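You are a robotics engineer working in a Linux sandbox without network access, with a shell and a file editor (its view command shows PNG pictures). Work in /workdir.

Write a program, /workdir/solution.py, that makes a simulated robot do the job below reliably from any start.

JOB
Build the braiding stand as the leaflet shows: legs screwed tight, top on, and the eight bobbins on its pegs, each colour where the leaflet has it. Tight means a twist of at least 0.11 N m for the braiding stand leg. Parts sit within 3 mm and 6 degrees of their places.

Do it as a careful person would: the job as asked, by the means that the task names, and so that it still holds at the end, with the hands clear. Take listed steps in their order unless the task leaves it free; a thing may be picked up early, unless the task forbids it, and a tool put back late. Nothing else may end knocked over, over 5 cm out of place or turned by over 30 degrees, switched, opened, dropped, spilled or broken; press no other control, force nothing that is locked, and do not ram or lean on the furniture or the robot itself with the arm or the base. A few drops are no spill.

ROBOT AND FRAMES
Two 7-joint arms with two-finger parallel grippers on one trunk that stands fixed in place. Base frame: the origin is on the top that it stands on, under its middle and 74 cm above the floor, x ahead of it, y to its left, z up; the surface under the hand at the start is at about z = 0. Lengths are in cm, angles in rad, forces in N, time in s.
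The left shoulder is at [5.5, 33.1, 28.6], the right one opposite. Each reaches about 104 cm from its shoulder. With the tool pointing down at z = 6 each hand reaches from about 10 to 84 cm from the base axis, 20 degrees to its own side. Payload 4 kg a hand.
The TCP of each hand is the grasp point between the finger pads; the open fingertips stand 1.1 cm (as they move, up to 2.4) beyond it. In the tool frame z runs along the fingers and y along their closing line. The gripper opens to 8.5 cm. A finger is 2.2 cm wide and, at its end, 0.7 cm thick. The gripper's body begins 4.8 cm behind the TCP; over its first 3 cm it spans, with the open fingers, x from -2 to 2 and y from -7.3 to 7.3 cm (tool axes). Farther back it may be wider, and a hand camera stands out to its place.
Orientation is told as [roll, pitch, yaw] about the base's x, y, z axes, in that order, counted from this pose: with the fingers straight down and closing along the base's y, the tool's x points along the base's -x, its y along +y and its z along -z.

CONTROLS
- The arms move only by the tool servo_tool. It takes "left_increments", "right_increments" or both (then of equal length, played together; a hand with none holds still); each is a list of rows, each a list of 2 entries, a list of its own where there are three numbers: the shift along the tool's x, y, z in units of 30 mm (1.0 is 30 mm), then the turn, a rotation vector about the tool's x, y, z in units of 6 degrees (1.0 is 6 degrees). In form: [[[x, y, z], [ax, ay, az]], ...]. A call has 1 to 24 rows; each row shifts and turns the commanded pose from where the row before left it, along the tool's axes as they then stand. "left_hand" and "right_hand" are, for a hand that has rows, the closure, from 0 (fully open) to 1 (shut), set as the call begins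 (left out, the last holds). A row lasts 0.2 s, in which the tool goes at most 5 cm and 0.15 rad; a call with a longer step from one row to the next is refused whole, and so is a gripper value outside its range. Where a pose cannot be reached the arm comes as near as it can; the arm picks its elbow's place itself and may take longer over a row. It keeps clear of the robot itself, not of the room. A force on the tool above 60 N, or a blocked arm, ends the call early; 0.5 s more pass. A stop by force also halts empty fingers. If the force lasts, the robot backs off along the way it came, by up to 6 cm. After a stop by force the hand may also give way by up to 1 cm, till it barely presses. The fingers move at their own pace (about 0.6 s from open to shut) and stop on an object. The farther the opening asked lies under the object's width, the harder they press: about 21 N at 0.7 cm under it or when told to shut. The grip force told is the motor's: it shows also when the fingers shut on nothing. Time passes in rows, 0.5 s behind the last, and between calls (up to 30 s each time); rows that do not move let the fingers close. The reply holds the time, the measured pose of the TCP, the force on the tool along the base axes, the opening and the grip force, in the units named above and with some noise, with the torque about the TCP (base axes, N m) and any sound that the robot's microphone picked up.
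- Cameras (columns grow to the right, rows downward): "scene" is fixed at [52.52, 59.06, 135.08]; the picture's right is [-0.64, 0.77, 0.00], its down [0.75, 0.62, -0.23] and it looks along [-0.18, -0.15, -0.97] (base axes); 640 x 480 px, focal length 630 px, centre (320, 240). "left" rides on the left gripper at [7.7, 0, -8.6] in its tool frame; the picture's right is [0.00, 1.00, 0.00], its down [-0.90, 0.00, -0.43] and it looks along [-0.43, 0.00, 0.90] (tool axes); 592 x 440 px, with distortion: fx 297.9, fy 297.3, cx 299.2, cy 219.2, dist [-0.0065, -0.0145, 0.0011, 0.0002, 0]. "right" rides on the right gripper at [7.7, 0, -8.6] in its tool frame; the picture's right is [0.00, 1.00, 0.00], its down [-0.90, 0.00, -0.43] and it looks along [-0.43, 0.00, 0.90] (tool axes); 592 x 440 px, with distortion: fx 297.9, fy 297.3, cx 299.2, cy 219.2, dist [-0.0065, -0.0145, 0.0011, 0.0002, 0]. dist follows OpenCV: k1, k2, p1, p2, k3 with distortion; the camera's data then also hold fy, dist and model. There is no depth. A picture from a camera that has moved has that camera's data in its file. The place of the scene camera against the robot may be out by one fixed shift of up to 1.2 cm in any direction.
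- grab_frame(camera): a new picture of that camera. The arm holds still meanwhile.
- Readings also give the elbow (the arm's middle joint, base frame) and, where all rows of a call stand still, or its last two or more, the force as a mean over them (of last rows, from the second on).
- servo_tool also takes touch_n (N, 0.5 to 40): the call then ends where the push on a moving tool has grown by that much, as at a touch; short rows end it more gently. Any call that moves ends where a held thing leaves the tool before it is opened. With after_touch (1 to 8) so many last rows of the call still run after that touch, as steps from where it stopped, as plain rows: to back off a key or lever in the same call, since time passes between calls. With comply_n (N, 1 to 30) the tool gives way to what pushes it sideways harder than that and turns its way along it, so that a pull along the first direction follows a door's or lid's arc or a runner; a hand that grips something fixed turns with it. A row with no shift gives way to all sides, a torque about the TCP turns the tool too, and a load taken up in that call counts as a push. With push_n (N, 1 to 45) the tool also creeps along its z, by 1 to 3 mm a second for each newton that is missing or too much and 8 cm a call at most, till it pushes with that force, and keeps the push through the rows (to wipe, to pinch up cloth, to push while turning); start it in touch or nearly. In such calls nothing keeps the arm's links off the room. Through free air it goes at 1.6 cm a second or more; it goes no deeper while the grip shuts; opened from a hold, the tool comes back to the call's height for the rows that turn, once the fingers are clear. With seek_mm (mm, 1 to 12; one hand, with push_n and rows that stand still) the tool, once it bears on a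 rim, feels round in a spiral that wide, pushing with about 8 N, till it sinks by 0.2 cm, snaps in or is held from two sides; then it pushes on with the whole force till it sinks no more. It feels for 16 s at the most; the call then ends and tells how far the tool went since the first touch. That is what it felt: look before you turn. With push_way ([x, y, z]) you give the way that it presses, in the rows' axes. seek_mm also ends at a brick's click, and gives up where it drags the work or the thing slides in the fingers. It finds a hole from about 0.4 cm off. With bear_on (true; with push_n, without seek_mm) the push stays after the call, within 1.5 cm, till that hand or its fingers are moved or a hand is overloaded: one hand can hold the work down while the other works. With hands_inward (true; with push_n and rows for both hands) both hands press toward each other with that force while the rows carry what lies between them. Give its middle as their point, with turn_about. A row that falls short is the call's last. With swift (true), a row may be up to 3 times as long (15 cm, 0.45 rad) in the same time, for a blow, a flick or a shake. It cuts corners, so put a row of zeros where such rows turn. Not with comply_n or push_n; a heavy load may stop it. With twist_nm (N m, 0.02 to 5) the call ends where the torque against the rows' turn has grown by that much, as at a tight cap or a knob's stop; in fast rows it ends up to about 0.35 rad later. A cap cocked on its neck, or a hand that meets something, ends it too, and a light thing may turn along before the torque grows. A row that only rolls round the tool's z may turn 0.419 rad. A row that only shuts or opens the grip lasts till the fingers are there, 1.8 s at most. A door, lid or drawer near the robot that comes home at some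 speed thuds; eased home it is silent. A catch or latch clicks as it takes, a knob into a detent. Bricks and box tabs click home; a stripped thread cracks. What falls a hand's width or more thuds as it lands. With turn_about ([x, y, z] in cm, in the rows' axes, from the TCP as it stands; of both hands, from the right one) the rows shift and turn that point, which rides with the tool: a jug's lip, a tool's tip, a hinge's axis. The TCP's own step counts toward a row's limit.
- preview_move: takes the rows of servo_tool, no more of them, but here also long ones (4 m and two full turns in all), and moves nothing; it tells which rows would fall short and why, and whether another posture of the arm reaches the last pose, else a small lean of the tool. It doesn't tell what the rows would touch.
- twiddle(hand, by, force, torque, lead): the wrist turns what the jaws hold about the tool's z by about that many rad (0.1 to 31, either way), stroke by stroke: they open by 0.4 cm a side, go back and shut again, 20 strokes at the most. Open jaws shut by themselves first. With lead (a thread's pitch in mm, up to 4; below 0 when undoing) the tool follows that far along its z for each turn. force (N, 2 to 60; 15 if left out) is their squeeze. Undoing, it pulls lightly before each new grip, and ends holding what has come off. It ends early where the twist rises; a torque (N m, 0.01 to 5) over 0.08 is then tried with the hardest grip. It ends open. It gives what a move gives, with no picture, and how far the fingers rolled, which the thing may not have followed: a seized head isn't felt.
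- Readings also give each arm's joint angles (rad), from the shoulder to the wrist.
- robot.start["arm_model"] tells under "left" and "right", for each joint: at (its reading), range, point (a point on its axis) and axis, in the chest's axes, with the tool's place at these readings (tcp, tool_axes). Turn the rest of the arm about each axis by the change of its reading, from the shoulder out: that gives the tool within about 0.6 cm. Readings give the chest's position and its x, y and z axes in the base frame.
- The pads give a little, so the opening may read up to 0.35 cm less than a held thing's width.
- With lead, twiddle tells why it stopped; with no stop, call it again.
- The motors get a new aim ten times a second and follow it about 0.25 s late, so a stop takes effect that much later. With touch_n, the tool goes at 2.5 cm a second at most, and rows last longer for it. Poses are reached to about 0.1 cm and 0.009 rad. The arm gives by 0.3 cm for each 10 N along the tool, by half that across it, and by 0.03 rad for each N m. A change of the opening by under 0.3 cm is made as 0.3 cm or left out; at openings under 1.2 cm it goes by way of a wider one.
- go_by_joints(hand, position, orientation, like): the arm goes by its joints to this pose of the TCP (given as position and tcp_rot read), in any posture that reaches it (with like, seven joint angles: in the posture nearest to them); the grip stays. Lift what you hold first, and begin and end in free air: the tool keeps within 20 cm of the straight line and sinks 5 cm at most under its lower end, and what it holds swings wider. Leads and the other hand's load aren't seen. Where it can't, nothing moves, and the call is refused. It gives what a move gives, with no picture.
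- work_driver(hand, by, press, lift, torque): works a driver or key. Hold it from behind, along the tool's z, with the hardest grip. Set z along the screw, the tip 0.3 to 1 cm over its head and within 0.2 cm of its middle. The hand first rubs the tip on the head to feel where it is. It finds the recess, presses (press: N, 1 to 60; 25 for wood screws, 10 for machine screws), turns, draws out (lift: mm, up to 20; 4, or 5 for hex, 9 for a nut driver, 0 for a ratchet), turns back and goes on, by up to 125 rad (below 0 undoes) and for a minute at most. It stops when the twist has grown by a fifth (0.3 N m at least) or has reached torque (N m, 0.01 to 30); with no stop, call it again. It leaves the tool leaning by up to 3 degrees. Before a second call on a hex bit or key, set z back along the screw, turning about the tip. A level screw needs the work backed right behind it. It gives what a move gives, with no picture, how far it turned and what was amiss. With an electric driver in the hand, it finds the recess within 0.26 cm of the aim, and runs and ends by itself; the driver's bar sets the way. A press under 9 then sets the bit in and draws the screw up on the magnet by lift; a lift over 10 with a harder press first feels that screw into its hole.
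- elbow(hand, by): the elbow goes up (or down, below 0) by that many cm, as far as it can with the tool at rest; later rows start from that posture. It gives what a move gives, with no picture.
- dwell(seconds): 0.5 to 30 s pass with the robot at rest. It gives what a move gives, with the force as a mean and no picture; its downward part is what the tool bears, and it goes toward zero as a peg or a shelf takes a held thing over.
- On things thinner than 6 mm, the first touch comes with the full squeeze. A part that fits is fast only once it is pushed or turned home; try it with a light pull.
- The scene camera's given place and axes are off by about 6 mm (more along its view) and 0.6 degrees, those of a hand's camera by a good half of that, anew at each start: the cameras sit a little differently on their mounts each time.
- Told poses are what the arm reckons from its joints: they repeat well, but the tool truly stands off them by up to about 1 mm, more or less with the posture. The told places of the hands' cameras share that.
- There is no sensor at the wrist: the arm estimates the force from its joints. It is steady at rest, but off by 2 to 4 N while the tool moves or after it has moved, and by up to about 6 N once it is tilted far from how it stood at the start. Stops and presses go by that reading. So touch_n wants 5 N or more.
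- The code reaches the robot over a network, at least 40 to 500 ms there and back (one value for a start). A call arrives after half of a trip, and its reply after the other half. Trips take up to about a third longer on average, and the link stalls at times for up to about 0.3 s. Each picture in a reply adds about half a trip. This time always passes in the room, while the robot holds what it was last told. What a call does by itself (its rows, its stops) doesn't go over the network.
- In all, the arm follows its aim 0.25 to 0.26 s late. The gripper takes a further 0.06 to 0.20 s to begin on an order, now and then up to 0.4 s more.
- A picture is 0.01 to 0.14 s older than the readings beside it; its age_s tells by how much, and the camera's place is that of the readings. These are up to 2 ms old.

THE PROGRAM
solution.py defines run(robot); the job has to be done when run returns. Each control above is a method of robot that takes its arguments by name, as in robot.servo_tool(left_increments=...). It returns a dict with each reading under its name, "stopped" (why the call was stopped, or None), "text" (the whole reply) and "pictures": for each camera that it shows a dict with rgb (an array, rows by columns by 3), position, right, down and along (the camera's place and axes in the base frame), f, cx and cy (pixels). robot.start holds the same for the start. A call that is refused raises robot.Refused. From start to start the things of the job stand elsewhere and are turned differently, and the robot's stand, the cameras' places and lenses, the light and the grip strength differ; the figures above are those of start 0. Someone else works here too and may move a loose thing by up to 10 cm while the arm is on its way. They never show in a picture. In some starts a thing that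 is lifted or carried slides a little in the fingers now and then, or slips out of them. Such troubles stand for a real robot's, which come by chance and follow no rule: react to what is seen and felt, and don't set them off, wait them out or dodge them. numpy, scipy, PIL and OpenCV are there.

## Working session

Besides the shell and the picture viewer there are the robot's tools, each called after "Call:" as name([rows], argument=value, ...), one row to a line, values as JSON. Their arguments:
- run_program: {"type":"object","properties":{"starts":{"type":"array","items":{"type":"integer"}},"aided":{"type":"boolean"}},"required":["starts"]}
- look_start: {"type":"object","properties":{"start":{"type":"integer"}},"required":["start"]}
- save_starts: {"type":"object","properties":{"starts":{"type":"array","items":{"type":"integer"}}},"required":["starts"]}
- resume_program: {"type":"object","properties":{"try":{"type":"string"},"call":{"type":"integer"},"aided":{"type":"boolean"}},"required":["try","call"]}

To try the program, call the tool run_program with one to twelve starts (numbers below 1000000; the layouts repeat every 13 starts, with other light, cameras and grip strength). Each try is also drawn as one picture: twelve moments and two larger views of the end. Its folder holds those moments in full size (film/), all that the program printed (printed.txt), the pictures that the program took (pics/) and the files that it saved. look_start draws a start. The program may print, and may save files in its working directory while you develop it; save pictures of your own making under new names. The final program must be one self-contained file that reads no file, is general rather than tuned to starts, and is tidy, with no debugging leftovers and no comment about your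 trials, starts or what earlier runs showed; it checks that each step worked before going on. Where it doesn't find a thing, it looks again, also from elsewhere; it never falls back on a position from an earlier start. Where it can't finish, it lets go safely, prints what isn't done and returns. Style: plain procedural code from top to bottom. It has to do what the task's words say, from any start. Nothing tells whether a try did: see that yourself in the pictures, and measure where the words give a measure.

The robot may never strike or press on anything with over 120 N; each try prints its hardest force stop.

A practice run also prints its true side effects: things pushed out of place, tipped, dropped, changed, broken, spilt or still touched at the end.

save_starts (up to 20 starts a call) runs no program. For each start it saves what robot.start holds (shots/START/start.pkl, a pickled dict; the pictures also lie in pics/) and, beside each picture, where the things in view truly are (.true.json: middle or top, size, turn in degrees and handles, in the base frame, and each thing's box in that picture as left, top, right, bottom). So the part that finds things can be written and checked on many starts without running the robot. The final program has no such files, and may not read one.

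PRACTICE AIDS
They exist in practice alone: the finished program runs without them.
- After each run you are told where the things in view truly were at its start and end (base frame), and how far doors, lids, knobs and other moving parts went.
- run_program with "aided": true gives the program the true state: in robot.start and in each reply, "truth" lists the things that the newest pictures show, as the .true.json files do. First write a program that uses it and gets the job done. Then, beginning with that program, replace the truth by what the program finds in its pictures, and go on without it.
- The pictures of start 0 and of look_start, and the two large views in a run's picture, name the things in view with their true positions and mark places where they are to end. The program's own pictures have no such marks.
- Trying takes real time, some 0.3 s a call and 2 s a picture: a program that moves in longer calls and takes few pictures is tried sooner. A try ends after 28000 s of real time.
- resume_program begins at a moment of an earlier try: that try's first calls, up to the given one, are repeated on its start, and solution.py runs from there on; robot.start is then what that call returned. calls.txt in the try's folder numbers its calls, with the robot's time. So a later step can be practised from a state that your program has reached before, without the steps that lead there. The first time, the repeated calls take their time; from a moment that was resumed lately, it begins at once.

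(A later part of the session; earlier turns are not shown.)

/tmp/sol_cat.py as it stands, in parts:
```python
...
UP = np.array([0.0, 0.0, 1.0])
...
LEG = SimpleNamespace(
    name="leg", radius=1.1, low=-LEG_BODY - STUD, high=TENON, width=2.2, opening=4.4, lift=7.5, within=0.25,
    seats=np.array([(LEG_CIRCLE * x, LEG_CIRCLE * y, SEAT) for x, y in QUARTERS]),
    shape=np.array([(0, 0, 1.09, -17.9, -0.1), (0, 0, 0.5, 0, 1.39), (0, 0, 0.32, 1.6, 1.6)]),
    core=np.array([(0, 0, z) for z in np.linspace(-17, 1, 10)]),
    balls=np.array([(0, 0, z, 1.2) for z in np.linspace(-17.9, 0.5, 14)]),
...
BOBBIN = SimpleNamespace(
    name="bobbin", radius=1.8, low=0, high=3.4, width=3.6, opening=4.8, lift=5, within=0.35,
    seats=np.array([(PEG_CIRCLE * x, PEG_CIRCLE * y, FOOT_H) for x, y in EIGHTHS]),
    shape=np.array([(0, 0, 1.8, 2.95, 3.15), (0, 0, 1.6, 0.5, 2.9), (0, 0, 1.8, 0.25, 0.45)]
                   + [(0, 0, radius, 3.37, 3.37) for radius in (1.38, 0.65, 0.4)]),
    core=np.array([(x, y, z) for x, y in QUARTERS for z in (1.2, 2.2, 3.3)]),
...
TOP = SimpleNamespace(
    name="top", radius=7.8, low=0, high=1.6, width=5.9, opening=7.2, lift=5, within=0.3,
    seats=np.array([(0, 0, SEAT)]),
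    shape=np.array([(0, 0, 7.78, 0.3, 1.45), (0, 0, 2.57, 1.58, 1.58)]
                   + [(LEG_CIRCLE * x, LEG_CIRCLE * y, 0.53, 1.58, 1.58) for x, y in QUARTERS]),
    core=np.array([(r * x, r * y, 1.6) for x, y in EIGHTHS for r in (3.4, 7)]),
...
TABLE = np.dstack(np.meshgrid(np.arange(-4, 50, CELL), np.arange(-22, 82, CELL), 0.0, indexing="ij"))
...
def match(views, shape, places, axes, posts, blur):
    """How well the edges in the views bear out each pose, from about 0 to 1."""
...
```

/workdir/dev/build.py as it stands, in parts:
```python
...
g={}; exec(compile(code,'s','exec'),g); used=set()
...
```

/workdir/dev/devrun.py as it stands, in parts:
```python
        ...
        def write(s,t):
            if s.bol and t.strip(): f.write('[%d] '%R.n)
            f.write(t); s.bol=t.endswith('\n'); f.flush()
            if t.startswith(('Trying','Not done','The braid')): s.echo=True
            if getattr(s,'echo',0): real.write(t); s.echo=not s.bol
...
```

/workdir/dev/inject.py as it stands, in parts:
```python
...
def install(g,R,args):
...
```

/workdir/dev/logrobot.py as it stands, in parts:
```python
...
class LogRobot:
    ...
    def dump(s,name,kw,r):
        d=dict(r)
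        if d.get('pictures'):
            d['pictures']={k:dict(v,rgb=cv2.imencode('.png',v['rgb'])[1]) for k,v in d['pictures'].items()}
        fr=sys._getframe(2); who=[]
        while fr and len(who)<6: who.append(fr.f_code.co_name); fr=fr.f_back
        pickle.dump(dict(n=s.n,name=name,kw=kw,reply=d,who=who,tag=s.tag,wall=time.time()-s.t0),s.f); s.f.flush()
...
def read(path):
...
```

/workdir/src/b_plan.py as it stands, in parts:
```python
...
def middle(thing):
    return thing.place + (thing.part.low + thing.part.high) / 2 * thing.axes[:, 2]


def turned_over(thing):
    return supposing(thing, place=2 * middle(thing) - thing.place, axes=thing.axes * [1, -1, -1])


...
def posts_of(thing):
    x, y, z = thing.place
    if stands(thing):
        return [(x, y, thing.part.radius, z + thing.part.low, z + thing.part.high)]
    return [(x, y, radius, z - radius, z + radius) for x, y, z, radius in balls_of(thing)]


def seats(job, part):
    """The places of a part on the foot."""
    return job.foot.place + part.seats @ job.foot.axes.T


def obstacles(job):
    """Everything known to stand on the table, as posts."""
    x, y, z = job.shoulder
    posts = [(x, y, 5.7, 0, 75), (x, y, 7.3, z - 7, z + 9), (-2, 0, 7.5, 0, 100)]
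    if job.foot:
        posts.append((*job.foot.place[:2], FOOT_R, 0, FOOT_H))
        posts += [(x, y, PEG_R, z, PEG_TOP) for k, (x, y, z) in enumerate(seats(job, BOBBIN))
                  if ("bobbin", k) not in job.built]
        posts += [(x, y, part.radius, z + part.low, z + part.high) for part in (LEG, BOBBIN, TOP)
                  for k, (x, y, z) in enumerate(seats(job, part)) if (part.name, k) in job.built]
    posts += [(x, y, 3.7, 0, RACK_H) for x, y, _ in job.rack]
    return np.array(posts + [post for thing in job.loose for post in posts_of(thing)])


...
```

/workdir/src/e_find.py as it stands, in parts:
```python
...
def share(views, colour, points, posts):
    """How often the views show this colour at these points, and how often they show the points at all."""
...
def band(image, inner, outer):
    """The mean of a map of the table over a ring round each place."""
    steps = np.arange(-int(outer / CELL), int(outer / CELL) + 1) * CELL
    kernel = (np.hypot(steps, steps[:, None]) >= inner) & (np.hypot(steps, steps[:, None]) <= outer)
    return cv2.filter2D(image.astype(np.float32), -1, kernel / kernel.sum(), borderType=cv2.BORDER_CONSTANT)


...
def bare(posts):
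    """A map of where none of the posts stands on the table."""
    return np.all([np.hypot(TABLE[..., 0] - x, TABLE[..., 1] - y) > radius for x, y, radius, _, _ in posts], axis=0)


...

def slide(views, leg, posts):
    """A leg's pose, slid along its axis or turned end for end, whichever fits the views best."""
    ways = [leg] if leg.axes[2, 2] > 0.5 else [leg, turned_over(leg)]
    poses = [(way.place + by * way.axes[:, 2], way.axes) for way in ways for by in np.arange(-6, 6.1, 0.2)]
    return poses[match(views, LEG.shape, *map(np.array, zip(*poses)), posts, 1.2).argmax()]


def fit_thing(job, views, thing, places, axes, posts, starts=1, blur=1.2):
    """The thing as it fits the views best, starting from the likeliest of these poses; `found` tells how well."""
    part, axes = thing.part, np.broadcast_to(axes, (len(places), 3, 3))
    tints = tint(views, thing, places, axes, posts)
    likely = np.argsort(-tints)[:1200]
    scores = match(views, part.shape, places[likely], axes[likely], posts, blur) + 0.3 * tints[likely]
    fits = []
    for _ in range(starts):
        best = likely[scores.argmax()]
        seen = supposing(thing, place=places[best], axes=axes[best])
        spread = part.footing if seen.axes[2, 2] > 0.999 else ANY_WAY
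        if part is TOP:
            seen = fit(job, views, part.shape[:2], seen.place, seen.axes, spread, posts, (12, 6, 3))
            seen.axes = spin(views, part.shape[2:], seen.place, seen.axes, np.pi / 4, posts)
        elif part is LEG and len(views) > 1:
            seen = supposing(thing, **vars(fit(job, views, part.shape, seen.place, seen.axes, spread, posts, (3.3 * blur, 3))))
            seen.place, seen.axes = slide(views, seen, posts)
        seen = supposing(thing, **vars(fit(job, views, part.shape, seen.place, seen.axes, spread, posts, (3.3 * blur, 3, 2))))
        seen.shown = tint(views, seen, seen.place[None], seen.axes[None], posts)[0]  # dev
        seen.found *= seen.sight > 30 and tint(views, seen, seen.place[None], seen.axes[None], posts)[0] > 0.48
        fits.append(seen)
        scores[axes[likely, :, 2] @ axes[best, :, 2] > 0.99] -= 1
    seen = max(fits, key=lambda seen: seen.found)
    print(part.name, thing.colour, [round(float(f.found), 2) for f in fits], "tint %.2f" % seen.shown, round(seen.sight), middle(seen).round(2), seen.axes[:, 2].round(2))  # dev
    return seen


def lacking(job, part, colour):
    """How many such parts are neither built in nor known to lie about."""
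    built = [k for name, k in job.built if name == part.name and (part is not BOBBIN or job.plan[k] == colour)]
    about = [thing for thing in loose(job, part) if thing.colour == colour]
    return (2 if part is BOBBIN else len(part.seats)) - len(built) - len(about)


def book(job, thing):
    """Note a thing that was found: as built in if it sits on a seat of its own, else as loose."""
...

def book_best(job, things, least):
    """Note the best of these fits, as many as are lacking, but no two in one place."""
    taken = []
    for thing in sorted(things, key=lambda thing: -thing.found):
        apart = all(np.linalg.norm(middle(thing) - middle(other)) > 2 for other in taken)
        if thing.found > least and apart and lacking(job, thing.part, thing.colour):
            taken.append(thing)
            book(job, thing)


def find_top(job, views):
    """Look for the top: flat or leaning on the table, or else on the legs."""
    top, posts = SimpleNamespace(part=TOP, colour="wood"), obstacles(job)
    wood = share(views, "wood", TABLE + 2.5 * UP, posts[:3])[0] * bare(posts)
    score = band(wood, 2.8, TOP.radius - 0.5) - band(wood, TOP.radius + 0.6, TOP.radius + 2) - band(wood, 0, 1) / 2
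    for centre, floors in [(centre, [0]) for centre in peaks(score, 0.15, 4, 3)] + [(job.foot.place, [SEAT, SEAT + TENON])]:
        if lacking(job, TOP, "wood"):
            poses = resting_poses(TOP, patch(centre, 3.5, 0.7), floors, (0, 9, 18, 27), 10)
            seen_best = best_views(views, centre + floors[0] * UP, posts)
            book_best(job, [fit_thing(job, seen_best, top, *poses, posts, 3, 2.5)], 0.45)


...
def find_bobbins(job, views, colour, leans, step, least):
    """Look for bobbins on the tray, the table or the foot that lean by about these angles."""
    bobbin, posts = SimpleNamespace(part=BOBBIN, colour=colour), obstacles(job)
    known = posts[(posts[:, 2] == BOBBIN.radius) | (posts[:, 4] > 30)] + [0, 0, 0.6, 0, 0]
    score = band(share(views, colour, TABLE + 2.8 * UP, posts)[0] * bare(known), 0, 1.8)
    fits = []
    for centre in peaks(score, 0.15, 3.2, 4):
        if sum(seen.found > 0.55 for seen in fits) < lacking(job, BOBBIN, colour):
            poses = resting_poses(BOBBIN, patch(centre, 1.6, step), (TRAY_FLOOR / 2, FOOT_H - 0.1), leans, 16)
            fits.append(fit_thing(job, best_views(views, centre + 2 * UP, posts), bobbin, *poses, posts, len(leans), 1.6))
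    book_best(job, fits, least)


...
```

View /workdir/v/a.png

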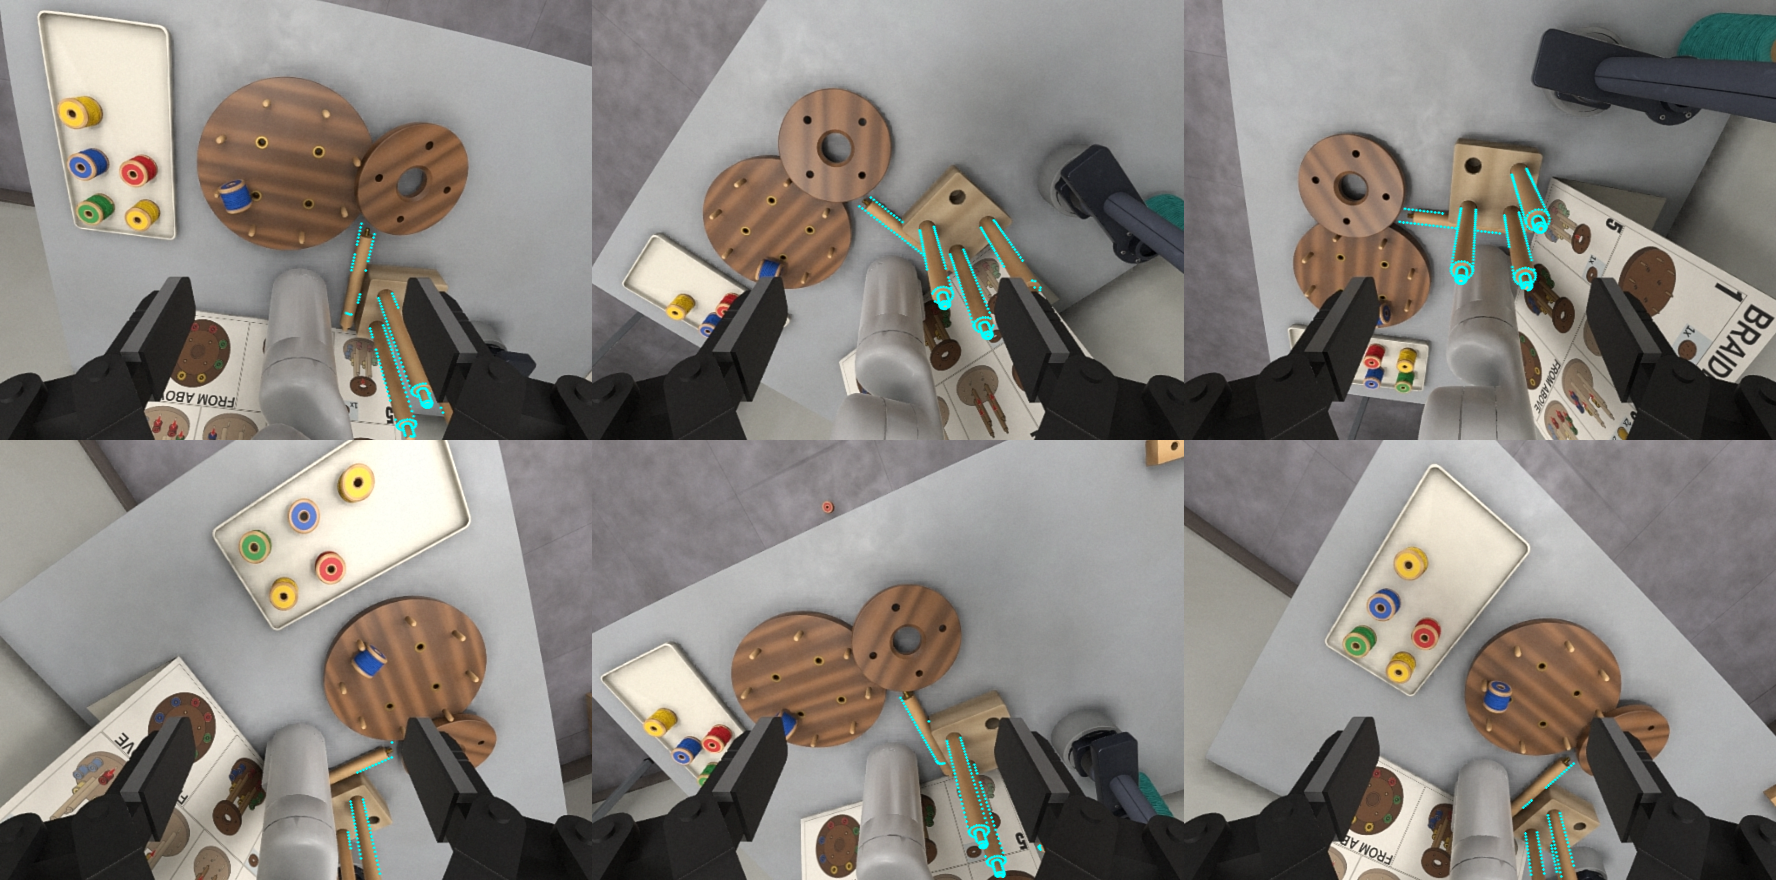

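```bash
cd /workdir && python - <<'E'
p='/workdir/src/e_find.py'; s=open(p).read()
a=s.index("def slide"); b=s.index("def fit_thing")
s=s[:a]+'''def slide(views, leg, posts):
    """A leg's pose, slid along its axis or turned end for end, at which its ends show most plainly."""
    options = []
    for way in [leg] if leg.axes[2, 2] > 0.5 else [leg, turned_over(leg)]:
        places = way.place + np.arange(-6.6, 6.7, 0.2)[:, None] * way.axes[:, 2]
        edges = match(views, LEG.shape, places, way.axes, posts, 1.2)
        tenon, stud = (share(views, "wood", places + along * way.axes[:, 2], posts)[0] for along in (0.8, LEG.low + 0.5))
        scores = 3 * edges[3:-3] - edges[:-6] - edges[6:] + 0.15 * (tenon - stud)[3:-3] * (leg.axes[2, 2] < 0.5)
        options.append((scores.max(), places[3 + scores.argmax()], way.axes))
    return max(options, key=lambda option: option[0])[1:]


'''+s[b:]
a=s.index("def book_best"); b=s.index("def find_top")
s=s[:a]+'''def book_best(job, things, least):
    """Note the best of these fits, as many as are lacking, but none in the place of something else."""
    for thing in sorted(things, key=lambda thing: -thing.found):
        apart = all(np.linalg.norm(middle(thing) - middle(other)) > 2.1 for other in job.loose + built_in(job))
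        if thing.found > least and apart and lacking(job, thing.part, thing.colour):
            book(job, thing)


'''+s[b:]
s=s.replace("""    known = posts[(posts[:, 2] == BOBBIN.radius) | (posts[:, 4] > 30)] + [0, 0, 0.6, 0, 0]
    score = band(share(views, colour, TABLE + 2.8 * UP, posts)[0] * bare(known), 0, 1.8)
""","""    known = [(*middle(thing)[:2], 3, 0, 0) for thing in job.loose + built_in(job) if thing.part is BOBBIN]
    score = band(share(views, colour, TABLE + 2.8 * UP, posts)[0], 0, 1.8) * bare([*posts[:3], *known])
""")
open(p,'w').write(s)
p='/workdir/src/b_plan.py'; s=open(p).read()
s=s.replace('''def obstacles(job):''','''def built_in(job):
    """The parts that sit on their seats, as things."""
    return [SimpleNamespace(part=part, place=place, axes=job.foot.axes) for part in (LEG, BOBBIN, TOP)
            for k, place in enumerate(seats(job, part)) if (part.name, k) in job.built]


def obstacles(job):''')
s=s.replace('''        posts += [(x, y, part.radius, z + part.low, z + part.high) for part in (LEG, BOBBIN, TOP)
                  for k, (x, y, z) in enumerate(seats(job, part)) if (part.name, k) in job.built]
''','''        posts += [post for thing in built_in(job) for post in posts_of(thing)]
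''')
open(p,'w').write(s)
E
python dev/build.py dev
cd dev; export OMP_NUM_THREADS=1 OPENBLAS_NUM_THREADS=1; (python t_stock.py after 019_start5{00,01,04,10,11,08} > /tmp/o1 2>&1 &) ; timeout 570 python t_stock.py first old > /tmp/o2 2>&1; cat /tmp/o1 /tmp/o2
```

```text
1410 lines
unused: ['_run']
twice: set()
019_start500 bobbin t=58.7 foot 0.03 0.2 | top x1 0.04 q>=0.84 | BAD [leg d=0.50 tilt 90/90 q=0.79] | leg x3 0.13 q>=0.78 | bobbin x6 0.14 q>=0.67
019_start501 bobbin t=65.5 foot 0.09 0.1 | top x1 0.11 q>=0.85 | [leg d=0.18 tilt 90/90 q=0.88] | leg x3 0.09 q>=0.76 | bobbin x6 0.18 q>=0.65
013_start200 Traceback (most recent call last):
  File "/workdir/dev/t_stock.py", line 39, in <module>
    job,rep=first(r)
            ~~~~~^^^
  File "/workdir/dev/t_stock.py", line 29, in first
    rep='%s %s t=%.1f %s'%(r,miss,t,report(job,V))
                                    ~~~~~~^^^^^^^
  File "/workdir/dev/t_stock.py", line 9, in report
    f=named(tr,'stand foot')[0]; out.append('foot %.2f %.1f'%(np.linalg.norm(np.array(f['centre'][:2])-job.foot.place[:2]),np.degrees(m.wrap(np.radians(f['yaw'])-m.bearing_of(job.foot.axes[:,0]),np.pi/2))))
      ~~~~~~~~~~~~~~~~~~~~~~^^^
IndexError: list index out of range

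013_start201 Traceback (most recent call last):
  File "/workdir/dev/t_stock.py", line 39, in <module>
    job,rep=first(r)
            ~~~~~^^^
  File "/workdir/dev/t_stock.py", line 29, in first
    rep='%s %s t=%.1f %s'%(r,miss,t,report(job,V))
                                    ~~~~~~^^^^^^^
  File "/workdir/dev/t_stock.py", line 9, in report
    f=named(tr,'stand foot')[0]; out.append('foot %.2f %.1f'%(np.linalg.norm(np.array(f['centre'][:2])-job.foot.place[:2]),np.degrees(m.wrap(np.radians(f['yaw'])-m.bearing_of(job.foot.axes[:,0]),np.pi/2))))
      ~~~~~~~~~~~~~~~~~~~~~~^^^
IndexError: list index out of range

013_start202 Traceback (most recent call last):
  File "/workdir/dev/t_stock.py", line 39, in <module>
    job,rep=first(r)
            ~~~~~^^^
  File "/workdir/dev/t_stock.py", line 29, in first
    rep='%s %s t=%.1f %s'%(r,miss,t,report(job,V))
                                    ~~~~~~^^^^^^^
  File "/workdir/dev/t_stock.py", line 9, in report
    f=named(tr,'stand foot')[0]; out.append('foot %.2f %.1f'%(np.linalg.norm(np.array(f['centre'][:2])-job.foot.place[:2]),np.degrees(m.wrap(np.radians(f['yaw'])-m.bearing_of(job.foot.axes[:,0]),np.pi/2))))
      ~~~~~~~~~~~~~~~~~~~~~~^^^
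IndexError: list index out of range

013_start203 Traceback (most recent call last):
  File "/workdir/dev/t_stock.py", line 39, in <module>
    job,rep=first(r)
            ~~~~~^^^
  File "/workdir/dev/t_stock.py", line 29, in first
    rep='%s %s t=%.1f %s'%(r,miss,t,report(job,V))
                                    ~~~~~~^^^^^^^
  File "/workdir/dev/t_stock.py", line 9, in report
    f=named(tr,'stand foot')[0]; out.append('foot %.2f %.1f'%(np.linalg.norm(np.array(f['centre'][:2])-job.foot.place[:2]),np.degrees(m.wrap(np.radians(f['yaw'])-m.bearing_of(job.foot.axes[:,0]),np.pi/2))))
      ~~~~~~~~~~~~~~~~~~~~~~^^^
IndexError: list index out of range

013_start204 Traceback (most recent call last):
  File "/workdir/dev/t_stock.py", line 39, in <module>
    job,rep=first(r)
            ~~~~~^^^
  File "/workdir/dev/t_stock.py", line 29, in first
    rep='%s %s t=%.1f %s'%(r,miss,t,report(job,V))
                                    ~~~~~~^^^^^^^
  File "/workdir/dev/t_stock.py", line 9, in report
    f=named(tr,'stand foot')[0]; out.append('foot %.2f %.1f'%(np.linalg.norm(np.array(f['centre'][:2])-job.foot.place[:2]),np.degrees(m.wrap(np.radians(f['yaw'])-m.bearing_of(job.foot.axes[:,0]),np.pi/2))))
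      ~~~~~~~~~~~~~~~~~~~~~~^^^
IndexError: list index out of range

013_start205 Traceback (most recent call last):
  File "/workdir/dev/t_stock.py", line 39, in <module>
    job,rep=first(r)
            ~~~~~^^^
  File "/workdir/dev/t_stock.py", line 29, in first
    rep='%s %s t=%.1f %s'%(r,miss,t,report(job,V))
                                    ~~~~~~^^^^^^^
  File "/workdir/dev/t_stock.py", line 9, in report
    f=named(tr,'stand foot')[0]; out.append('foot %.2f %.1f'%(np.linalg.norm(np.array(f['centre'][:2])-job.foot.place[:2]),np.degrees(m.wrap(np.radians(f['yaw'])-m.bearing_of(job.foot.axes[:,0]),np.pi/2))))
      ~~~~~~~~~~~~~~~~~~~~~~^^^
IndexError: list index out of range

013_start206 Traceback (most recent call last):
  File "/workdir/dev/t_stock.py", line 39, in <module>
    job,rep=first(r)
            ~~~~~^^^
  File "/workdir/dev/t_stock.py", line 29, in first
    rep='%s %s t=%.1f %s'%(r,miss,t,report(job,V))
                                    ~~~~~~^^^^^^^
  File "/workdir/dev/t_stock.py", line 9, in report
    f=named(tr,'stand foot')[0]; out.append('foot %.2f %.1f'%(np.linalg.norm(np.array(f['centre'][:2])-job.foot.place[:2]),np.degrees(m.wrap(np.radians(f['yaw'])-m.bearing_of(job.foot.axes[:,0]),np.pi/2))))
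      ~~~~~~~~~~~~~~~~~~~~~~^^^
IndexError: list index out of range

013_start207 Traceback (most recent call last):
  File "/workdir/dev/t_stock.py", line 39, in <module>
    job,rep=first(r)
            ~~~~~^^^
  File "/workdir/dev/t_stock.py", line 29, in first
    rep='%s %s t=%.1f %s'%(r,miss,t,report(job,V))
                                    ~~~~~~^^^^^^^
  File "/workdir/dev/t_stock.py", line 9, in report
    f=named(tr,'stand foot')[0]; out.append('foot %.2f %.1f'%(np.linalg.norm(np.array(f['centre'][:2])-job.foot.place[:2]),np.degrees(m.wrap(np.radians(f['yaw'])-m.bearing_of(job.foot.axes[:,0]),np.pi/2))))
      ~~~~~~~~~~~~~~~~~~~~~~^^^
IndexError: list index out of range

013_start208 Traceback (most recent call last):
  File "/workdir/dev/t_stock.py", line 39, in <module>
    job,rep=first(r)
            ~~~~~^^^
  File "/workdir/dev/t_stock.py", line 29, in first
    rep='%s %s t=%.1f %s'%(r,miss,t,report(job,V))
                                    ~~~~~~^^^^^^^
  File "/workdir/dev/t_stock.py", line 9, in report
    f=named(tr,'stand foot')[0]; out.append('foot %.2f %.1f'%(np.linalg.norm(np.array(f['centre'][:2])-job.foot.place[:2]),np.degrees(m.wrap(np.radians(f['yaw'])-m.bearing_of(job.foot.axes[:,0]),np.pi/2))))
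      ~~~~~~~~~~~~~~~~~~~~~~^^^
IndexError: list index out of range

013_start209 Traceback (most recent call last):
  File "/workdir/dev/t_stock.py", line 39, in <module>
    job,rep=first(r)
            ~~~~~^^^
  File "/workdir/dev/t_stock.py", line 29, in first
    rep='%s %s t=%.1f %s'%(r,miss,t,report(job,V))
                                    ~~~~~~^^^^^^^
  File "/workdir/dev/t_stock.py", line 9, in report
    f=named(tr,'stand foot')[0]; out.append('foot %.2f %.1f'%(np.linalg.norm(np.array(f['centre'][:2])-job.foot.place[:2]),np.degrees(m.wrap(np.radians(f['yaw'])-m.bearing_of(job.foot.axes[:,0]),np.pi/2))))
      ~~~~~~~~~~~~~~~~~~~~~~^^^
IndexError: list index out of range

013_start210 Traceback (most recent call last):
  File "/workdir/dev/t_stock.py", line 39, in <module>
    job,rep=first(r)
            ~~~~~^^^
  File "/workdir/dev/t_stock.py", line 29, in first
    rep='%s %s t=%.1f %s'%(r,miss,t,report(job,V))
                                    ~~~~~~^^^^^^^
  File "/workdir/dev/t_stock.py", line 9, in report
    f=named(tr,'stand foot')[0]; out.append('foot %.2f %.1f'%(np.linalg.norm(np.array(f['centre'][:2])-job.foot.place[:2]),np.degrees(m.wrap(np.radians(f['yaw'])-m.bearing_of(job.foot.axes[:,0]),np.pi/2))))
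      ~~~~~~~~~~~~~~~~~~~~~~^^^
IndexError: list index out of range

013_start211 Traceback (most recent call last):
  File "/workdir/dev/t_stock.py", line 39, in <module>
    job,rep=first(r)
            ~~~~~^^^
  File "/workdir/dev/t_stock.py", line 29, in first
    rep='%s %s t=%.1f %s'%(r,miss,t,report(job,V))
                                    ~~~~~~^^^^^^^
  File "/workdir/dev/t_stock.py", line 9, in report
    f=named(tr,'stand foot')[0]; out.append('foot %.2f %.1f'%(np.linalg.norm(np.array(f['centre'][:2])-job.foot.place[:2]),np.degrees(m.wrap(np.radians(f['yaw'])-m.bearing_of(job.foot.axes[:,0]),np.pi/2))))
      ~~~~~~~~~~~~~~~~~~~~~~^^^
IndexError: list index out of range

014_start300 None t=15.2 foot 0.13 -0.1 | top x1 0.11 q>=0.87 | leg x4 0.14 q>=0.58 | bobbin x8 0.26 q>=0.56
014_start301 None t=18.7 foot 0.14 0.1 | top x1 0.18 q>=0.87 | leg x4 0.16 q>=0.57 | bobbin x8 0.18 q>=0.69
014_start302 None t=17.3 foot 0.18 -0.1 | top x1 0.26 q>=0.87 | leg x4 0.19 q>=0.61 | bobbin x8 0.35 q>=0.59
014_start303 None t=13.8 foot 0.11 0.1 | top x1 0.09 q>=0.84 | leg x4 0.14 q>=0.60 | bobbin x8 0.21 q>=0.58
014_start304 None t=13.6 foot 0.06 0.0 | top x1 0.11 q>=0.88 | leg x4 0.19 q>=0.63 | bobbin x8 0.22 q>=0.64
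014_start305 None t=15.5 foot 0.11 -0.0 | top x1 0.22 q>=0.85 | leg x4 0.25 q>=0.54 | bobbin x8 0.18 q>=0.61
014_start306 None t=16.3 foot 0.11 -0.5 | top x1 0.22 q>=0.88 | leg x4 0.19 q>=0.65 | [bobbin d=0.36 tilt 0/0 q=0.72] | [bobbin d=0.37 tilt 0/0 q=0.76] | bobbin x6 0.33 q>=0.65
014_start307 None t=16.3 foot 0.20 -0.3 | top x1 0.27 q>=0.89 | leg x4 0.25 q>=0.62 | bobbin x8 0.24 q>=0.69
014_start308 None t=12.4 foot 0.09 -0.1 | top x1 0.10 q>=0.87 | leg x4 0.16 q>=0.63 | bobbin x8 0.11 q>=0.67
014_start309 None t=12.5 foot 0.09 0.2 | top x1 0.13 q>=0.89 | leg x4 0.19 q>=0.59 | bobbin x8 0.12 q>=0.69
014_start310 None t=13.6 foot 0.12 0.2 | top x1 0.14 q>=0.81 | leg x4 0.23 q>=0.54 | bobbin x8 0.21 q>=0.54
014_start311 None t=11.7 foot 0.23 -0.4 | top x1 0.30 q>=0.85 | leg x4 0.28 q>=0.60 | bobbin x8 0.26 q>=0.59
```

```bash
cd /workdir && cat > dev/devrun.py <<'E'
import sys,traceback,time,pickle
from logrobot import LogRobot
def go(g,robot,args):
    real=sys.stdout; f=open('out.txt','w'); R=LogRobot(robot); R.max_calls=1300; R.max_wall=3300
    class W:
        bol=True
        def write(s,t):
            if s.bol and t.strip(): f.write('[%d] '%R.n)
            f.write(t); s.bol=t.endswith('\n'); f.flush()
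            if t.startswith(('Trouble','Gave up','The braid','The hand','!!')): s.echo=True
            if getattr(s,'echo',0): real.write(t); s.echo=not s.bol
        def flush(s): pass
    sys.stdout=W()
    attempt=g['attempt']; states={}
    def logged(job,step,*d):
        states[(step.__name__,)+tuple(x for x in d if isinstance(x,int))]=(R.n,pickle.dumps({k:v for k,v in vars(job).items() if k not in('robot','reading')}))
        pickle.dump(states,open('states.pk','wb')); R.job=job
        return attempt(job,step,*d)
    g['attempt']=logged
    try:
        if args:
            import inject; inject.install(g,R,args)
        g['_run'](R)
    except BaseException: traceback.print_exc(file=f); real.write(traceback.format_exc()[-700:])
    finally: f.write('END t=%s calls=%d wall=%.0f\n'%(R.last['t'],R.n,time.time()-R.t0)); f.flush(); sys.stdout=real
E
grep -n "def __getattr__" -B1 -A3 dev/logrobot.py | head; python dev/build.py dev; cat /tmp/o1
```

```text
14-        pickle.dump(dict(n=s.n,name=name,kw=kw,reply=d,who=who,tag=s.tag,wall=time.time()-s.t0),s.f); s.f.flush()
15:    def __getattr__(s,name):
16-        fn=getattr(s.r,name)
17-        def call(**kw):
18-            if s.n>s.first+s.max_calls or time.time()-s.t0>s.max_wall: print('WATCHDOG'); raise SystemExit('watchdog')
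1410 lines
unused: ['_run']
twice: set()
019_start500 bobbin t=58.7 foot 0.03 0.2 | top x1 0.04 q>=0.84 | BAD [leg d=0.50 tilt 90/90 q=0.79] | leg x3 0.13 q>=0.78 | bobbin x6 0.14 q>=0.67
019_start501 bobbin t=65.5 foot 0.09 0.1 | top x1 0.11 q>=0.85 | [leg d=0.18 tilt 90/90 q=0.88] | leg x3 0.09 q>=0.76 | bobbin x6 0.18 q>=0.65
```

Call:
run_program(starts=[411,400], aided=true)

```text
start 411: the program ran to its end; ended at 966 s after 336 calls; force stops 0; side effects: none; picture: runs/020_start411/film.png
truly, at the start (base frame, cm): braiding stand foot middle [24.5, 38.0, 2.3], turned 90.0 degrees; braiding stand top middle [32.4, 11.3, 0.8], turned 104.0 degrees; braiding bobbin middle [16.8, 64.6, 2.1], turned 82.0 degrees; braiding bobbin middle [28.9, 56.3, 2.1], turned 122.0 degrees; braiding bobbin middle [23.3, 63.7, 2.1], turned 162.0 degrees; braiding bobbin middle [9.3, 59.0, 2.1], turned -158.0 degrees; braiding bobbin middle [29.8, 62.8, 2.1], turned -118.0 degrees; braiding bobbin middle [10.2, 65.6, 2.1], turned -78.0 degrees; braiding bobbin middle [15.8, 58.1, 2.1], turned -38.0 degrees; braiding bobbin middle [22.4, 57.2, 2.1], turned 2.0 degrees; braiding stand leg middle [13.7, 13.8, 11.1], turned 89.0 degrees; braiding stand leg middle [7.3, 14.0, 11.1], turned 88.0 degrees; braiding stand leg middle [13.8, 20.2, 11.1], turned 88.0 degrees; braiding stand leg middle [7.4, 20.4, 11.1], turned 88.0 degrees; bobbin tray middle [19.6, 60.9, 0.7], turned 82.0 degrees; stand leg rack middle [10.6, 17.1, 2.2], turned 88.0 degrees
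truly, at the end (base frame, cm): braiding stand foot middle [27.3, 39.3, 2.3], turned 90.0 degrees; braiding stand top middle [27.3, 39.3, 21.0], turned -180.0 degrees; braiding bobbin middle [23.8, 47.8, 3.9], turned 42.0 degrees; braiding bobbin middle [30.8, 47.8, 3.9], turned 78.0 degrees; braiding bobbin middle [18.8, 42.8, 3.9], turned 118.0 degrees; braiding bobbin middle [18.9, 35.8, 3.9], turned 105.0 degrees; braiding bobbin middle [23.8, 30.8, 3.9], turned -146.0 degrees; braiding bobbin middle [30.9, 30.8, 3.9], turned -146.0 degrees; braiding bobbin middle [35.8, 42.9, 3.9], turned -90.0 degrees; braiding bobbin middle [35.9, 35.8, 3.9], turned -38.0 degrees; braiding stand leg middle [23.6, 43.0, 11.4], turned -147.0 degrees; braiding stand leg middle [23.7, 35.7, 11.4], turned -147.0 degrees; braiding stand leg middle [31.0, 43.0, 11.4], turned -155.0 degrees; braiding stand leg middle [31.0, 35.7, 11.4], turned -151.0 degrees; bobbin tray middle [19.6, 60.9, 0.7], turned 82.0 degrees; swift arm middle [38.5, -30.5, 1.0], turned 87.0 degrees
The braiding stand is built.

start 400: the program ran to its end; ended at 811 s after 320 calls; force stops 0; side effects: none; picture: runs/020_start400/film.png
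truly, at the start (base frame, cm): braiding stand foot middle [24.1, 32.8, 2.3], turned 90.0 degrees; braiding stand top middle [29.5, 7.3, 0.8], turned 100.0 degrees; braiding bobbin middle [19.7, 59.5, 2.1], turned 83.0 degrees; braiding bobbin middle [32.0, 51.3, 2.1], turned 123.0 degrees; braiding bobbin middle [26.3, 58.7, 2.1], turned 163.0 degrees; braiding bobbin middle [12.4, 53.7, 2.1], turned -157.0 degrees; braiding bobbin middle [32.8, 57.9, 2.1], turned -117.0 degrees; braiding bobbin middle [13.2, 60.3, 2.1], turned -77.0 degrees; braiding bobbin middle [18.9, 52.9, 2.1], turned -37.0 degrees; braiding bobbin middle [25.5, 52.1, 2.1], turned 3.0 degrees; braiding stand leg middle [12.7, 9.7, 11.1], turned 93.0 degrees; braiding stand leg middle [6.3, 9.3, 11.1], turned 93.0 degrees; braiding stand leg middle [12.4, 16.1, 11.1], turned 93.0 degrees; braiding stand leg middle [6.0, 15.7, 11.1], turned 93.0 degrees; bobbin tray middle [22.6, 55.8, 0.7], turned 83.0 degrees; stand leg rack middle [9.3, 12.7, 2.2], turned 93.0 degrees
truly, at the end (base frame, cm): braiding stand foot middle [26.9, 31.8, 2.3], turned 87.0 degrees; braiding stand top middle [27.0, 31.8, 21.0], turned 177.0 degrees; braiding bobbin middle [30.8, 40.1, 3.9], turned 27.0 degrees; braiding bobbin middle [18.6, 35.7, 3.9], turned -173.0 degrees; braiding bobbin middle [30.1, 23.1, 3.9], turned -164.0 degrees; braiding bobbin middle [23.0, 23.5, 3.9], turned -161.0 degrees; braiding bobbin middle [35.3, 27.9, 3.9], turned -81.0 degrees; braiding bobbin middle [35.6, 34.9, 3.9], turned -33.0 degrees; braiding stand leg middle [23.4, 35.6, 11.4], turned -168.0 degrees; braiding stand leg middle [30.4, 27.9, 11.4], turned 118.0 degrees; braiding stand leg middle [30.8, 35.3, 11.4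], turned -162.0 degrees; braiding stand leg middle [23.1, 28.3, 11.4], turned -169.0 degrees; bobbin tray middle [22.6, 55.8, 0.7], turned 83.0 degrees; swift arm middle [38.5, -35.5, 1.0], turned 87.0 degrees; swift knob middle [23.0, -30.5, 1.0], turned 90.0 degrees
The braiding stand is built.
```

```bash
cd /workdir && cat /tmp/o1; cut -c1-230 runs/020_start411/out.txt | sed -n '30,110p'; tail -22 runs/020_start411/out.txt | cut -c1-200; grep -h " seat " runs/020_*/out.txt; tail -1 runs/020_start400/out.txt
```

```text
019_start500 bobbin t=58.7 foot 0.03 0.2 | top x1 0.04 q>=0.84 | BAD [leg d=0.50 tilt 90/90 q=0.79] | leg x3 0.13 q>=0.78 | bobbin x6 0.14 q>=0.67
019_start501 bobbin t=65.5 foot 0.09 0.1 | top x1 0.11 q>=0.85 | [leg d=0.18 tilt 90/90 q=0.88] | leg x3 0.09 q>=0.76 | bobbin x6 0.18 q>=0.65
019_start504 bobbin t=60.3 foot 0.11 0.3 | [top d=0.09 tilt 18/19 q=0.77] | leg x4 0.21 q>=0.70 | bobbin x5 0.19 q>=0.69
019_start510 bobbin t=111.5 foot 0.14 0.1 | [top d=0.09 tilt 10/10 q=0.80] | [leg d=0.11 tilt 90/90 q=0.85] | leg x3 0.10 q>=0.75 | [bobbin d=0.11 tilt 89/90 q=0.67] | bobbin x5 0.14 q>=0.63
019_start511 leg t=106.2 foot 0.04 0.1 | [top d=0.09 tilt 18/18 q=0.73] | leg x3 0.14 q>=0.71 | bobbin x5 0.11 q>=0.58
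019_start508 bobbin t=96.3 foot 0.12 -0.1 | [top d=0.13 tilt 18/18 q=0.74] | [leg d=0.45 tilt 91/90 q=0.89] | leg x3 0.18 q>=0.71 | bobbin x6 0.09 q>=0.63
[11] bobbin red [0.61] tint 0.60 313 [15.84 58.2   2.13] [0. 0. 1.]
[11] bobbin green [0.69] tint 0.72 361 [29.91 62.94  2.15] [0. 0. 1.]
[11] bobbin green [0.69] tint 0.66 266 [10.19 65.71  2.06] [0. 0. 1.]
[11] stock [] [('lw', [7.4, 20.4, 11.2], 1.0), ('lw', [13.9, 20.2, 11.2], 1.0), ('lw', [7.3, 14.0, 11.1], 1.0), ('lw', [13.6, 13.8, 11.2], 1.0), ('tw', [32.5, 11.3, 0.8], 1.0), ('by', [23.4, 63.9, 2.1], 1.0), ('by', [9.2, 59.1, 2.
[17] calibrate 0.67 [-0.085  0.221  0.412 -0.004  0.011 -0.   ]
[17] == read_leaflet () 52.5
[19] == draw_foot (array([27.73630073, 39.38173442,  0.        ]),) 57.5
[19] pull [3.23 1.34 0.  ]
[22] foot 0.62 283 0.76 [24.48 38.02  0.  ] -0.0
[29] foot 0.61 312 0.73 [27.36 39.3   0.  ] -0.1
[29] == mount_leg (1,) 73.4
[29] choose [(np.float64(0.54), [7.43, 20.38, 18.52, 4.47, 0.26], False), (np.float64(-9.5), [7.43, 20.38, 18.52, 6.21, 0.35], True)]
[29] choose [(np.float64(0.95), [13.88, 20.19, 18.59, 5.24, 0.17], False), (np.float64(-8.75), [13.88, 20.19, 18.59, 3.77, 0.35], True)]
[29] choose [(np.float64(0.87), [7.26, 13.97, 18.49, 5.1, 0.0], False), (np.float64(-8.92), [7.26, 13.97, 18.49, 6.14, 0.35], True)]
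[29] choose [(np.float64(1.19), [13.65, 13.77, 18.57, 5.17, 0.0], False), (np.float64(-8.7), [13.65, 13.77, 18.57, 0.7, 0.35], True)]
[34] leg wood [0.51] tint 0.91 108 [13.66 13.93 11.23] [ 0.01 -0.01  1.  ]
[37] choose [(np.float64(0.8), [23.66, 42.91, 18.83, 1.01, -0.01], False), (np.float64(-99.0), [23.66, 42.91, 18.83, 1.01, -0.01], True)]
[40] load 0.57 116 [-0.05 -0.02 -0.07] [-0.3 -0.9]
[40] foot 0.7 317 0.85 [27.41 39.33  0.  ] -0.1
[44] load 0.53 114 [ 0.02 -0.03 -0.03] [-0.2 -0.3]
[44] foot 0.68 317 0.86 [27.43 39.3   0.  ] -0.2
[46] sunk 0.77 of 0.7250000000000001 [0.0, -1.0, 0.5] True
[50] twiddle ['chest axes: [[1.0, 0.0, 0.0], [0.0, 1.0, 0.0], [0.0, 0.0, 1.0]]', 'fingers rolled: 16.93', 'strokes: 6'] [23.63, 43.2, 18.73] [1.433, -0.915, 1.028, 2.4, 0.764, 1.395, 3.051]
[54] twiddle ['fingers rolled: 0.541', 'strokes: 2', 'stopped: the twist at the wrist rose to the torque asked for'] [23.71, 43.05, 18.95] [0.25, -0.127, 0.71, 2.382, 0.103, 0.862, -0.316]
[58] foot 0.66 448 0.85 [27.31 39.34  0.  ] 0.3
[58] seat leg 0.59 124 0.92 [-0.    0.    0.04] [0. 0.]
[58] == mount_leg (0,) 206.9
[58] choose [(np.float64(0.54), [7.43, 20.38, 18.52, 4.47, 0.26], False), (np.float64(-9.5), [7.43, 20.38, 18.52, 6.21, 0.35], True)]
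[58] choose [(np.float64(0.95), [13.88, 20.19, 18.59, 5.24, 0.17], False), (np.float64(-8.75), [13.88, 20.19, 18.59, 3.77, 0.35], True)]
[58] choose [(np.float64(0.93), [7.26, 13.97, 18.49, 4.75, 0.0], False), (np.float64(-8.92), [7.26, 13.97, 18.49, 6.14, 0.35], True)]
[63] leg wood [0.62] tint 0.91 116 [13.84 20.31 11.16] [ 0.   -0.01  1.  ]
[66] choose [(np.float64(0.8), [30.98, 43.07, 18.82, 0.88, 0.17], False), (np.float64(-99.0), [30.98, 43.07, 18.82, 0.88, 0.17], True)]
[68] load 0.42 97 [0.   0.02 0.06] [-0.5 -0.3]
[68] foot 0.61 391 0.84 [27.32 39.31  0.  ] 0.2
[71] load 0.49 101 [-0.08 -0.04 -0.11] [-0.2 -0.2]
[71] foot 0.59 342 0.77 [27.33 39.31  0.  ] 0.1
[75] sunk 0.79 of 0.7250000000000001 [-2.4, -2.7, 3.6] False
[79] twiddle ['chest axes: [[1.0, 0.0, 0.0], [0.0, 1.0, 0.0], [0.0, 0.0, 1.0]]', 'fingers rolled: 15.184', 'strokes: 6'] [30.99, 43.08, 18.75] [-0.248, 0.082, 0.154, 2.215, -0.019, 0.852, 2.653]
[82] twiddle ['fingers rolled: 2.007', 'strokes: 3', 'stopped: the twist at the wrist rose to the torque asked for'] [31.04, 43.02, 19.1] [-0.195, 0.072, 0.195, 2.211, -0.012, 0.862, 1.525]
[86] foot 0.63 462 0.86 [27.37 39.39  0.  ] 0.6
[86] seat leg 0.57 125 0.92 [0.  0.  0.1] [0. 0.]
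[86] == mount_leg (2,) 336.0
[86] choose [(np.float64(0.62), [7.43, 20.38, 18.52, 4.82, 0.26], False), (np.float64(-9.5), [7.43, 20.38, 18.52, 6.21, 0.35], True)]
[86] choose [(np.float64(0.93), [7.26, 13.97, 18.49, 4.75, 0.0], False), (np.float64(-8.92), [7.26, 13.97, 18.49, 6.14, 0.35], True)]
[91] leg wood [0.58] tint 0.91 109 [ 7.27 14.14 11.12] [ 0.   -0.01  1.  ]
[96] choose [(np.float64(0.61), [23.74, 35.7, 18.77, 0.65, -0.01], False), (np.float64(-99.0), [23.74, 35.7, 18.77, 0.65, -0.01], True)]
[98] load 0.59 104 [-0.04  0.04 -0.03] [-0.7 -0. ]
[98] foot 0.66 416 0.87 [27.35 39.43  0.  ] 0.7
[102] load 0.59 95 [0.03 0.01 0.07] [-0.2 -0.2]
[102] foot 0.66 412 0.88 [27.36 39.4   0.  ] 0.7
[106] sunk 0.71 of 0.7250000000000001 [0.1, -0.1, 0.9] True
[110] twiddle ['chest axes: [[1.0, 0.0, 0.0], [0.0, 1.0, 0.0], [0.0, 0.0, 1.0]]', 'fingers rolled: 15.01', 'strokes: 6'] [23.57, 35.66, 18.87] [0.506, -0.197, 0.56, 2.44, 0.133, 0.871, 2.264]
[113] twiddle ['fingers rolled: 2.531', 'strokes: 3', 'stopped: the twist at the wrist rose to the torque asked for'] [23.61, 35.68, 18.95] [0.333, -0.175, 0.421, 2.431, 0.091, 0.873, 1.67]
[117] foot 0.65 591 0.85 [27.28 39.4   0.  ] 0.3
[117] seat leg 0.54 125 0.92 [ 0.   -0.    0.04] [0. 0.]
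[117] == mount_leg (3,) 471.9
[117] choose [(np.float64(0.62), [7.43, 20.38, 18.52, 4.82, 0.26], False), (np.float64(-9.2), [7.43, 20.38, 18.52, 3.49, 0.35], True)]
[122] leg wood [0.67] tint 0.91 118 [ 7.46 20.49 11.14] [-0.   -0.01  1.  ]
[126] choose [(np.float64(0.76), [30.98, 35.76, 18.81, 0.54, 0.26], False), (np.float64(-2.26), [30.99, 35.73, 18.81, -1.35, 0.26], True)]
[128] load 0.59 88 [-0.01  0.05  0.04] [-0.8 -0.1]
[128] foot 0.6 503 0.89 [27.28 39.4   0.  ] 0.3
[132] load 0.62 86 [-0.05  0.02 -0.  ] [-0.  -0.1]
[132] foot 0.53 485 0.9 [27.25 39.43  0.  ] 0.3
[136] sunk 0.71 of 0.7250000000000001 [-1.0, -0.8, 0.6] True
[140] twiddle ['chest axes: [[1.0, 0.0, 0.0], [0.0, 1.0, 0.0], [0.0, 0.0, 1.0]]', 'fingers rolled: 15.184', 'strokes: 6'] [30.93, 35.61, 18.81] [0.028, 0.042, 0.15, 2.255, -0.014, 0.857, 2.648]
[143] twiddle ['fingers rolled: 2.007', 'strokes: 3', 'stopped: the twist at the wrist rose to the torque asked for'] [31.0, 35.64, 18.9] [0.014, 0.031, 0.136, 2.262, -0.012, 0.845, 1.559]
[147] foot 0.64 647 0.85 [27.31 39.38  0.  ] 0.2
[147] seat leg 0.5 124 0.92 [ 0.01 -0.01  0.05] [0. 0.]
[147] == mount_bobbin (4,) 604.9
[147] plan 4 yellow -0.03 [10.5  59.24  3.46  3.21 -0.91] True
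[153] bobbin yellow [0.86] tint 0.90 127 [ 9.38 59.08  2.1 ] [0. 0. 1.]
[157] peg 4 [18.79 34.53  5.31  1.54 -0.9 ] 0.27
[160] load 0.77 118 [0.02 0.05 0.11] [-0.1 -1.6]
[160] foot 0.63 281 0.76 [27.38 39.26  0.  ] 0.1
[164] load 0.77 114 [-0.02  0.06 -0.01] [ 0.6 -0.8]
[164] foot 0.62 285 0.85 [27.35 39.26  0.  ] 0.0
[168] sunk 2.27 of 2.3999999999999995 [-1.7, -2.0, -0.3] True
[171] foot 0.66 363 0.73 [27.36 39.27  0.  ] 0.1
[171] seat bobbin 0.78 119 0.86 [ 0.01 -0.03  0.11] [0. 0.]
[171] == mount_bobbin (3,) 656.5
[171] plan 3 yellow 1.3 [22.23 64.1   3.65  6.07 -0.8 ] True
[293] plan 5 green 1.82 [30.51 61.72  3.39  2.02 -1.01] True
[296] bobbin green [0.72] tint 0.71 142 [29.88 62.73  2.13] [0. 0. 1.]
[300] peg 5 [23.82 29.45  5.17  1.54 -1.02] 0.95
[302] load 0.79 123 [-0.02  0.19 -0.01] [ 0.2 -2.6]
[302] foot 0.56 745 0.88 [27.35 39.28  0.  ] 0.2
[306] load 0.81 120 [-0.03  0.03  0.02] [ 0.3 -2. ]
[306] foot 0.54 769 0.86 [27.35 39.27  0.  ] 0.2
[310] sunk 2.3 of 2.3999999999999995 [0.2, 2.3, -1.4] True
[313] foot 0.56 873 0.85 [27.33 39.28  0.  ] 0.2
[313] seat bobbin 0.72 141 0.81 [-0.01 -0.06  0.1 ] [0. 0.]
[313] == mount_top (0,) 917.4
[313] choose [(np.float64(0.34), [37.07, 12.46, 2.1, -1.31, 0.0], False)]
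[318] top wood [0.64] tint 0.94 188 [32.37 11.32  0.8 ] [-0.01 -0.    1.  ]
[324] load 0.68 142 [ 0.   -0.04  0.12] [0.3 0.2]
[324] foot 0.72 346 0.78 [27.34 39.37  0.  ] 0.3
[328] load 0.69 139 [-0.05 -0.05 -0.05] [-0.3  0.1]
[328] foot 0.75 323 0.79 [27.34 39.37  0.  ] 0.4
[332] sunk 1.54 of 1.6 [-1.4, -1.6, 4.9] False
[335] foot 0.72 526 0.79 [27.32 39.34  0.  ] 0.3
[335] seat top 0.63 192 0.94 [-0.02  0.    0.04] [0.  0.3]
[335] The braiding stand is built.
END t=965.6 calls=336 wall=1864
[55] seat leg 0.66 122 0.92 [0.   0.   0.12] [0. 0.]
[85] seat leg 0.63 123 0.92 [ 0.   -0.01  0.07] [0. 0.]
[114] seat leg 0.65 121 0.92 [-0.   -0.01  0.08] [0. 0.]
[141] seat leg 0.6 122 0.92 [ 0.   -0.01  0.03] [0. 0.]
[164] seat bobbin 0.83 120 0.88 [-0.03  0.01  0.15] [0. 0.]
[187] seat bobbin 0.66 147 0.71 [0.   0.03 0.03] [0. 0.]
[207] seat bobbin 0.89 107 0.93 [ 0.03 -0.01  0.18] [0. 0.]
[223] seat bobbin 0.93 107 0.93 [-0.    0.    0.17] [0. 0.]
[244] seat bobbin 0.83 136 0.86 [ 0.02 -0.01  0.07] [0. 0.]
[264] seat bobbin 0.77 147 0.68 [ 0.01 -0.02  0.06] [0. 0.]
[280] seat bobbin 0.87 122 0.89 [ 0.01 -0.03  0.08] [0. 0.]
[299] seat bobbin 0.86 122 0.87 [-0.   -0.01  0.12] [0. 0.]
[319] seat top 0.79 194 0.94 [ 0.01 -0.02  0.08] [0.2 0. ]
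[58] seat leg 0.59 124 0.92 [-0.    0.    0.04] [0. 0.]
[86] seat leg 0.57 125 0.92 [0.  0.  0.1] [0. 0.]
[117] seat leg 0.54 125 0.92 [ 0.   -0.    0.04] [0. 0.]
[147] seat leg 0.5 124 0.92 [ 0.01 -0.01  0.05] [0. 0.]
[171] seat bobbin 0.78 119 0.86 [ 0.01 -0.03  0.11] [0. 0.]
[194] seat bobbin 0.82 117 0.89 [-0.01  0.01  0.15] [0. 0.]
[213] seat bobbin 0.85 108 0.93 [-0.01  0.02  0.18] [0. 0.]
[231] seat bobbin 0.88 108 0.93 [-0.   -0.01  0.19] [0. 0.]
[253] seat bobbin 0.85 107 0.93 [-0.01  0.    0.12] [0. 0.]
[273] seat bobbin 0.82 117 0.88 [ 0.01 -0.03  0.14] [0. 0.]
[293] seat bobbin 0.85 119 0.89 [-0.03 -0.03  0.1 ] [0. 0.]
[313] seat bobbin 0.72 141 0.81 [-0.01 -0.06  0.1 ] [0. 0.]
[335] seat top 0.63 192 0.94 [-0.02  0.    0.04] [0.  0.3]
END t=811.1 calls=320 wall=1624
```

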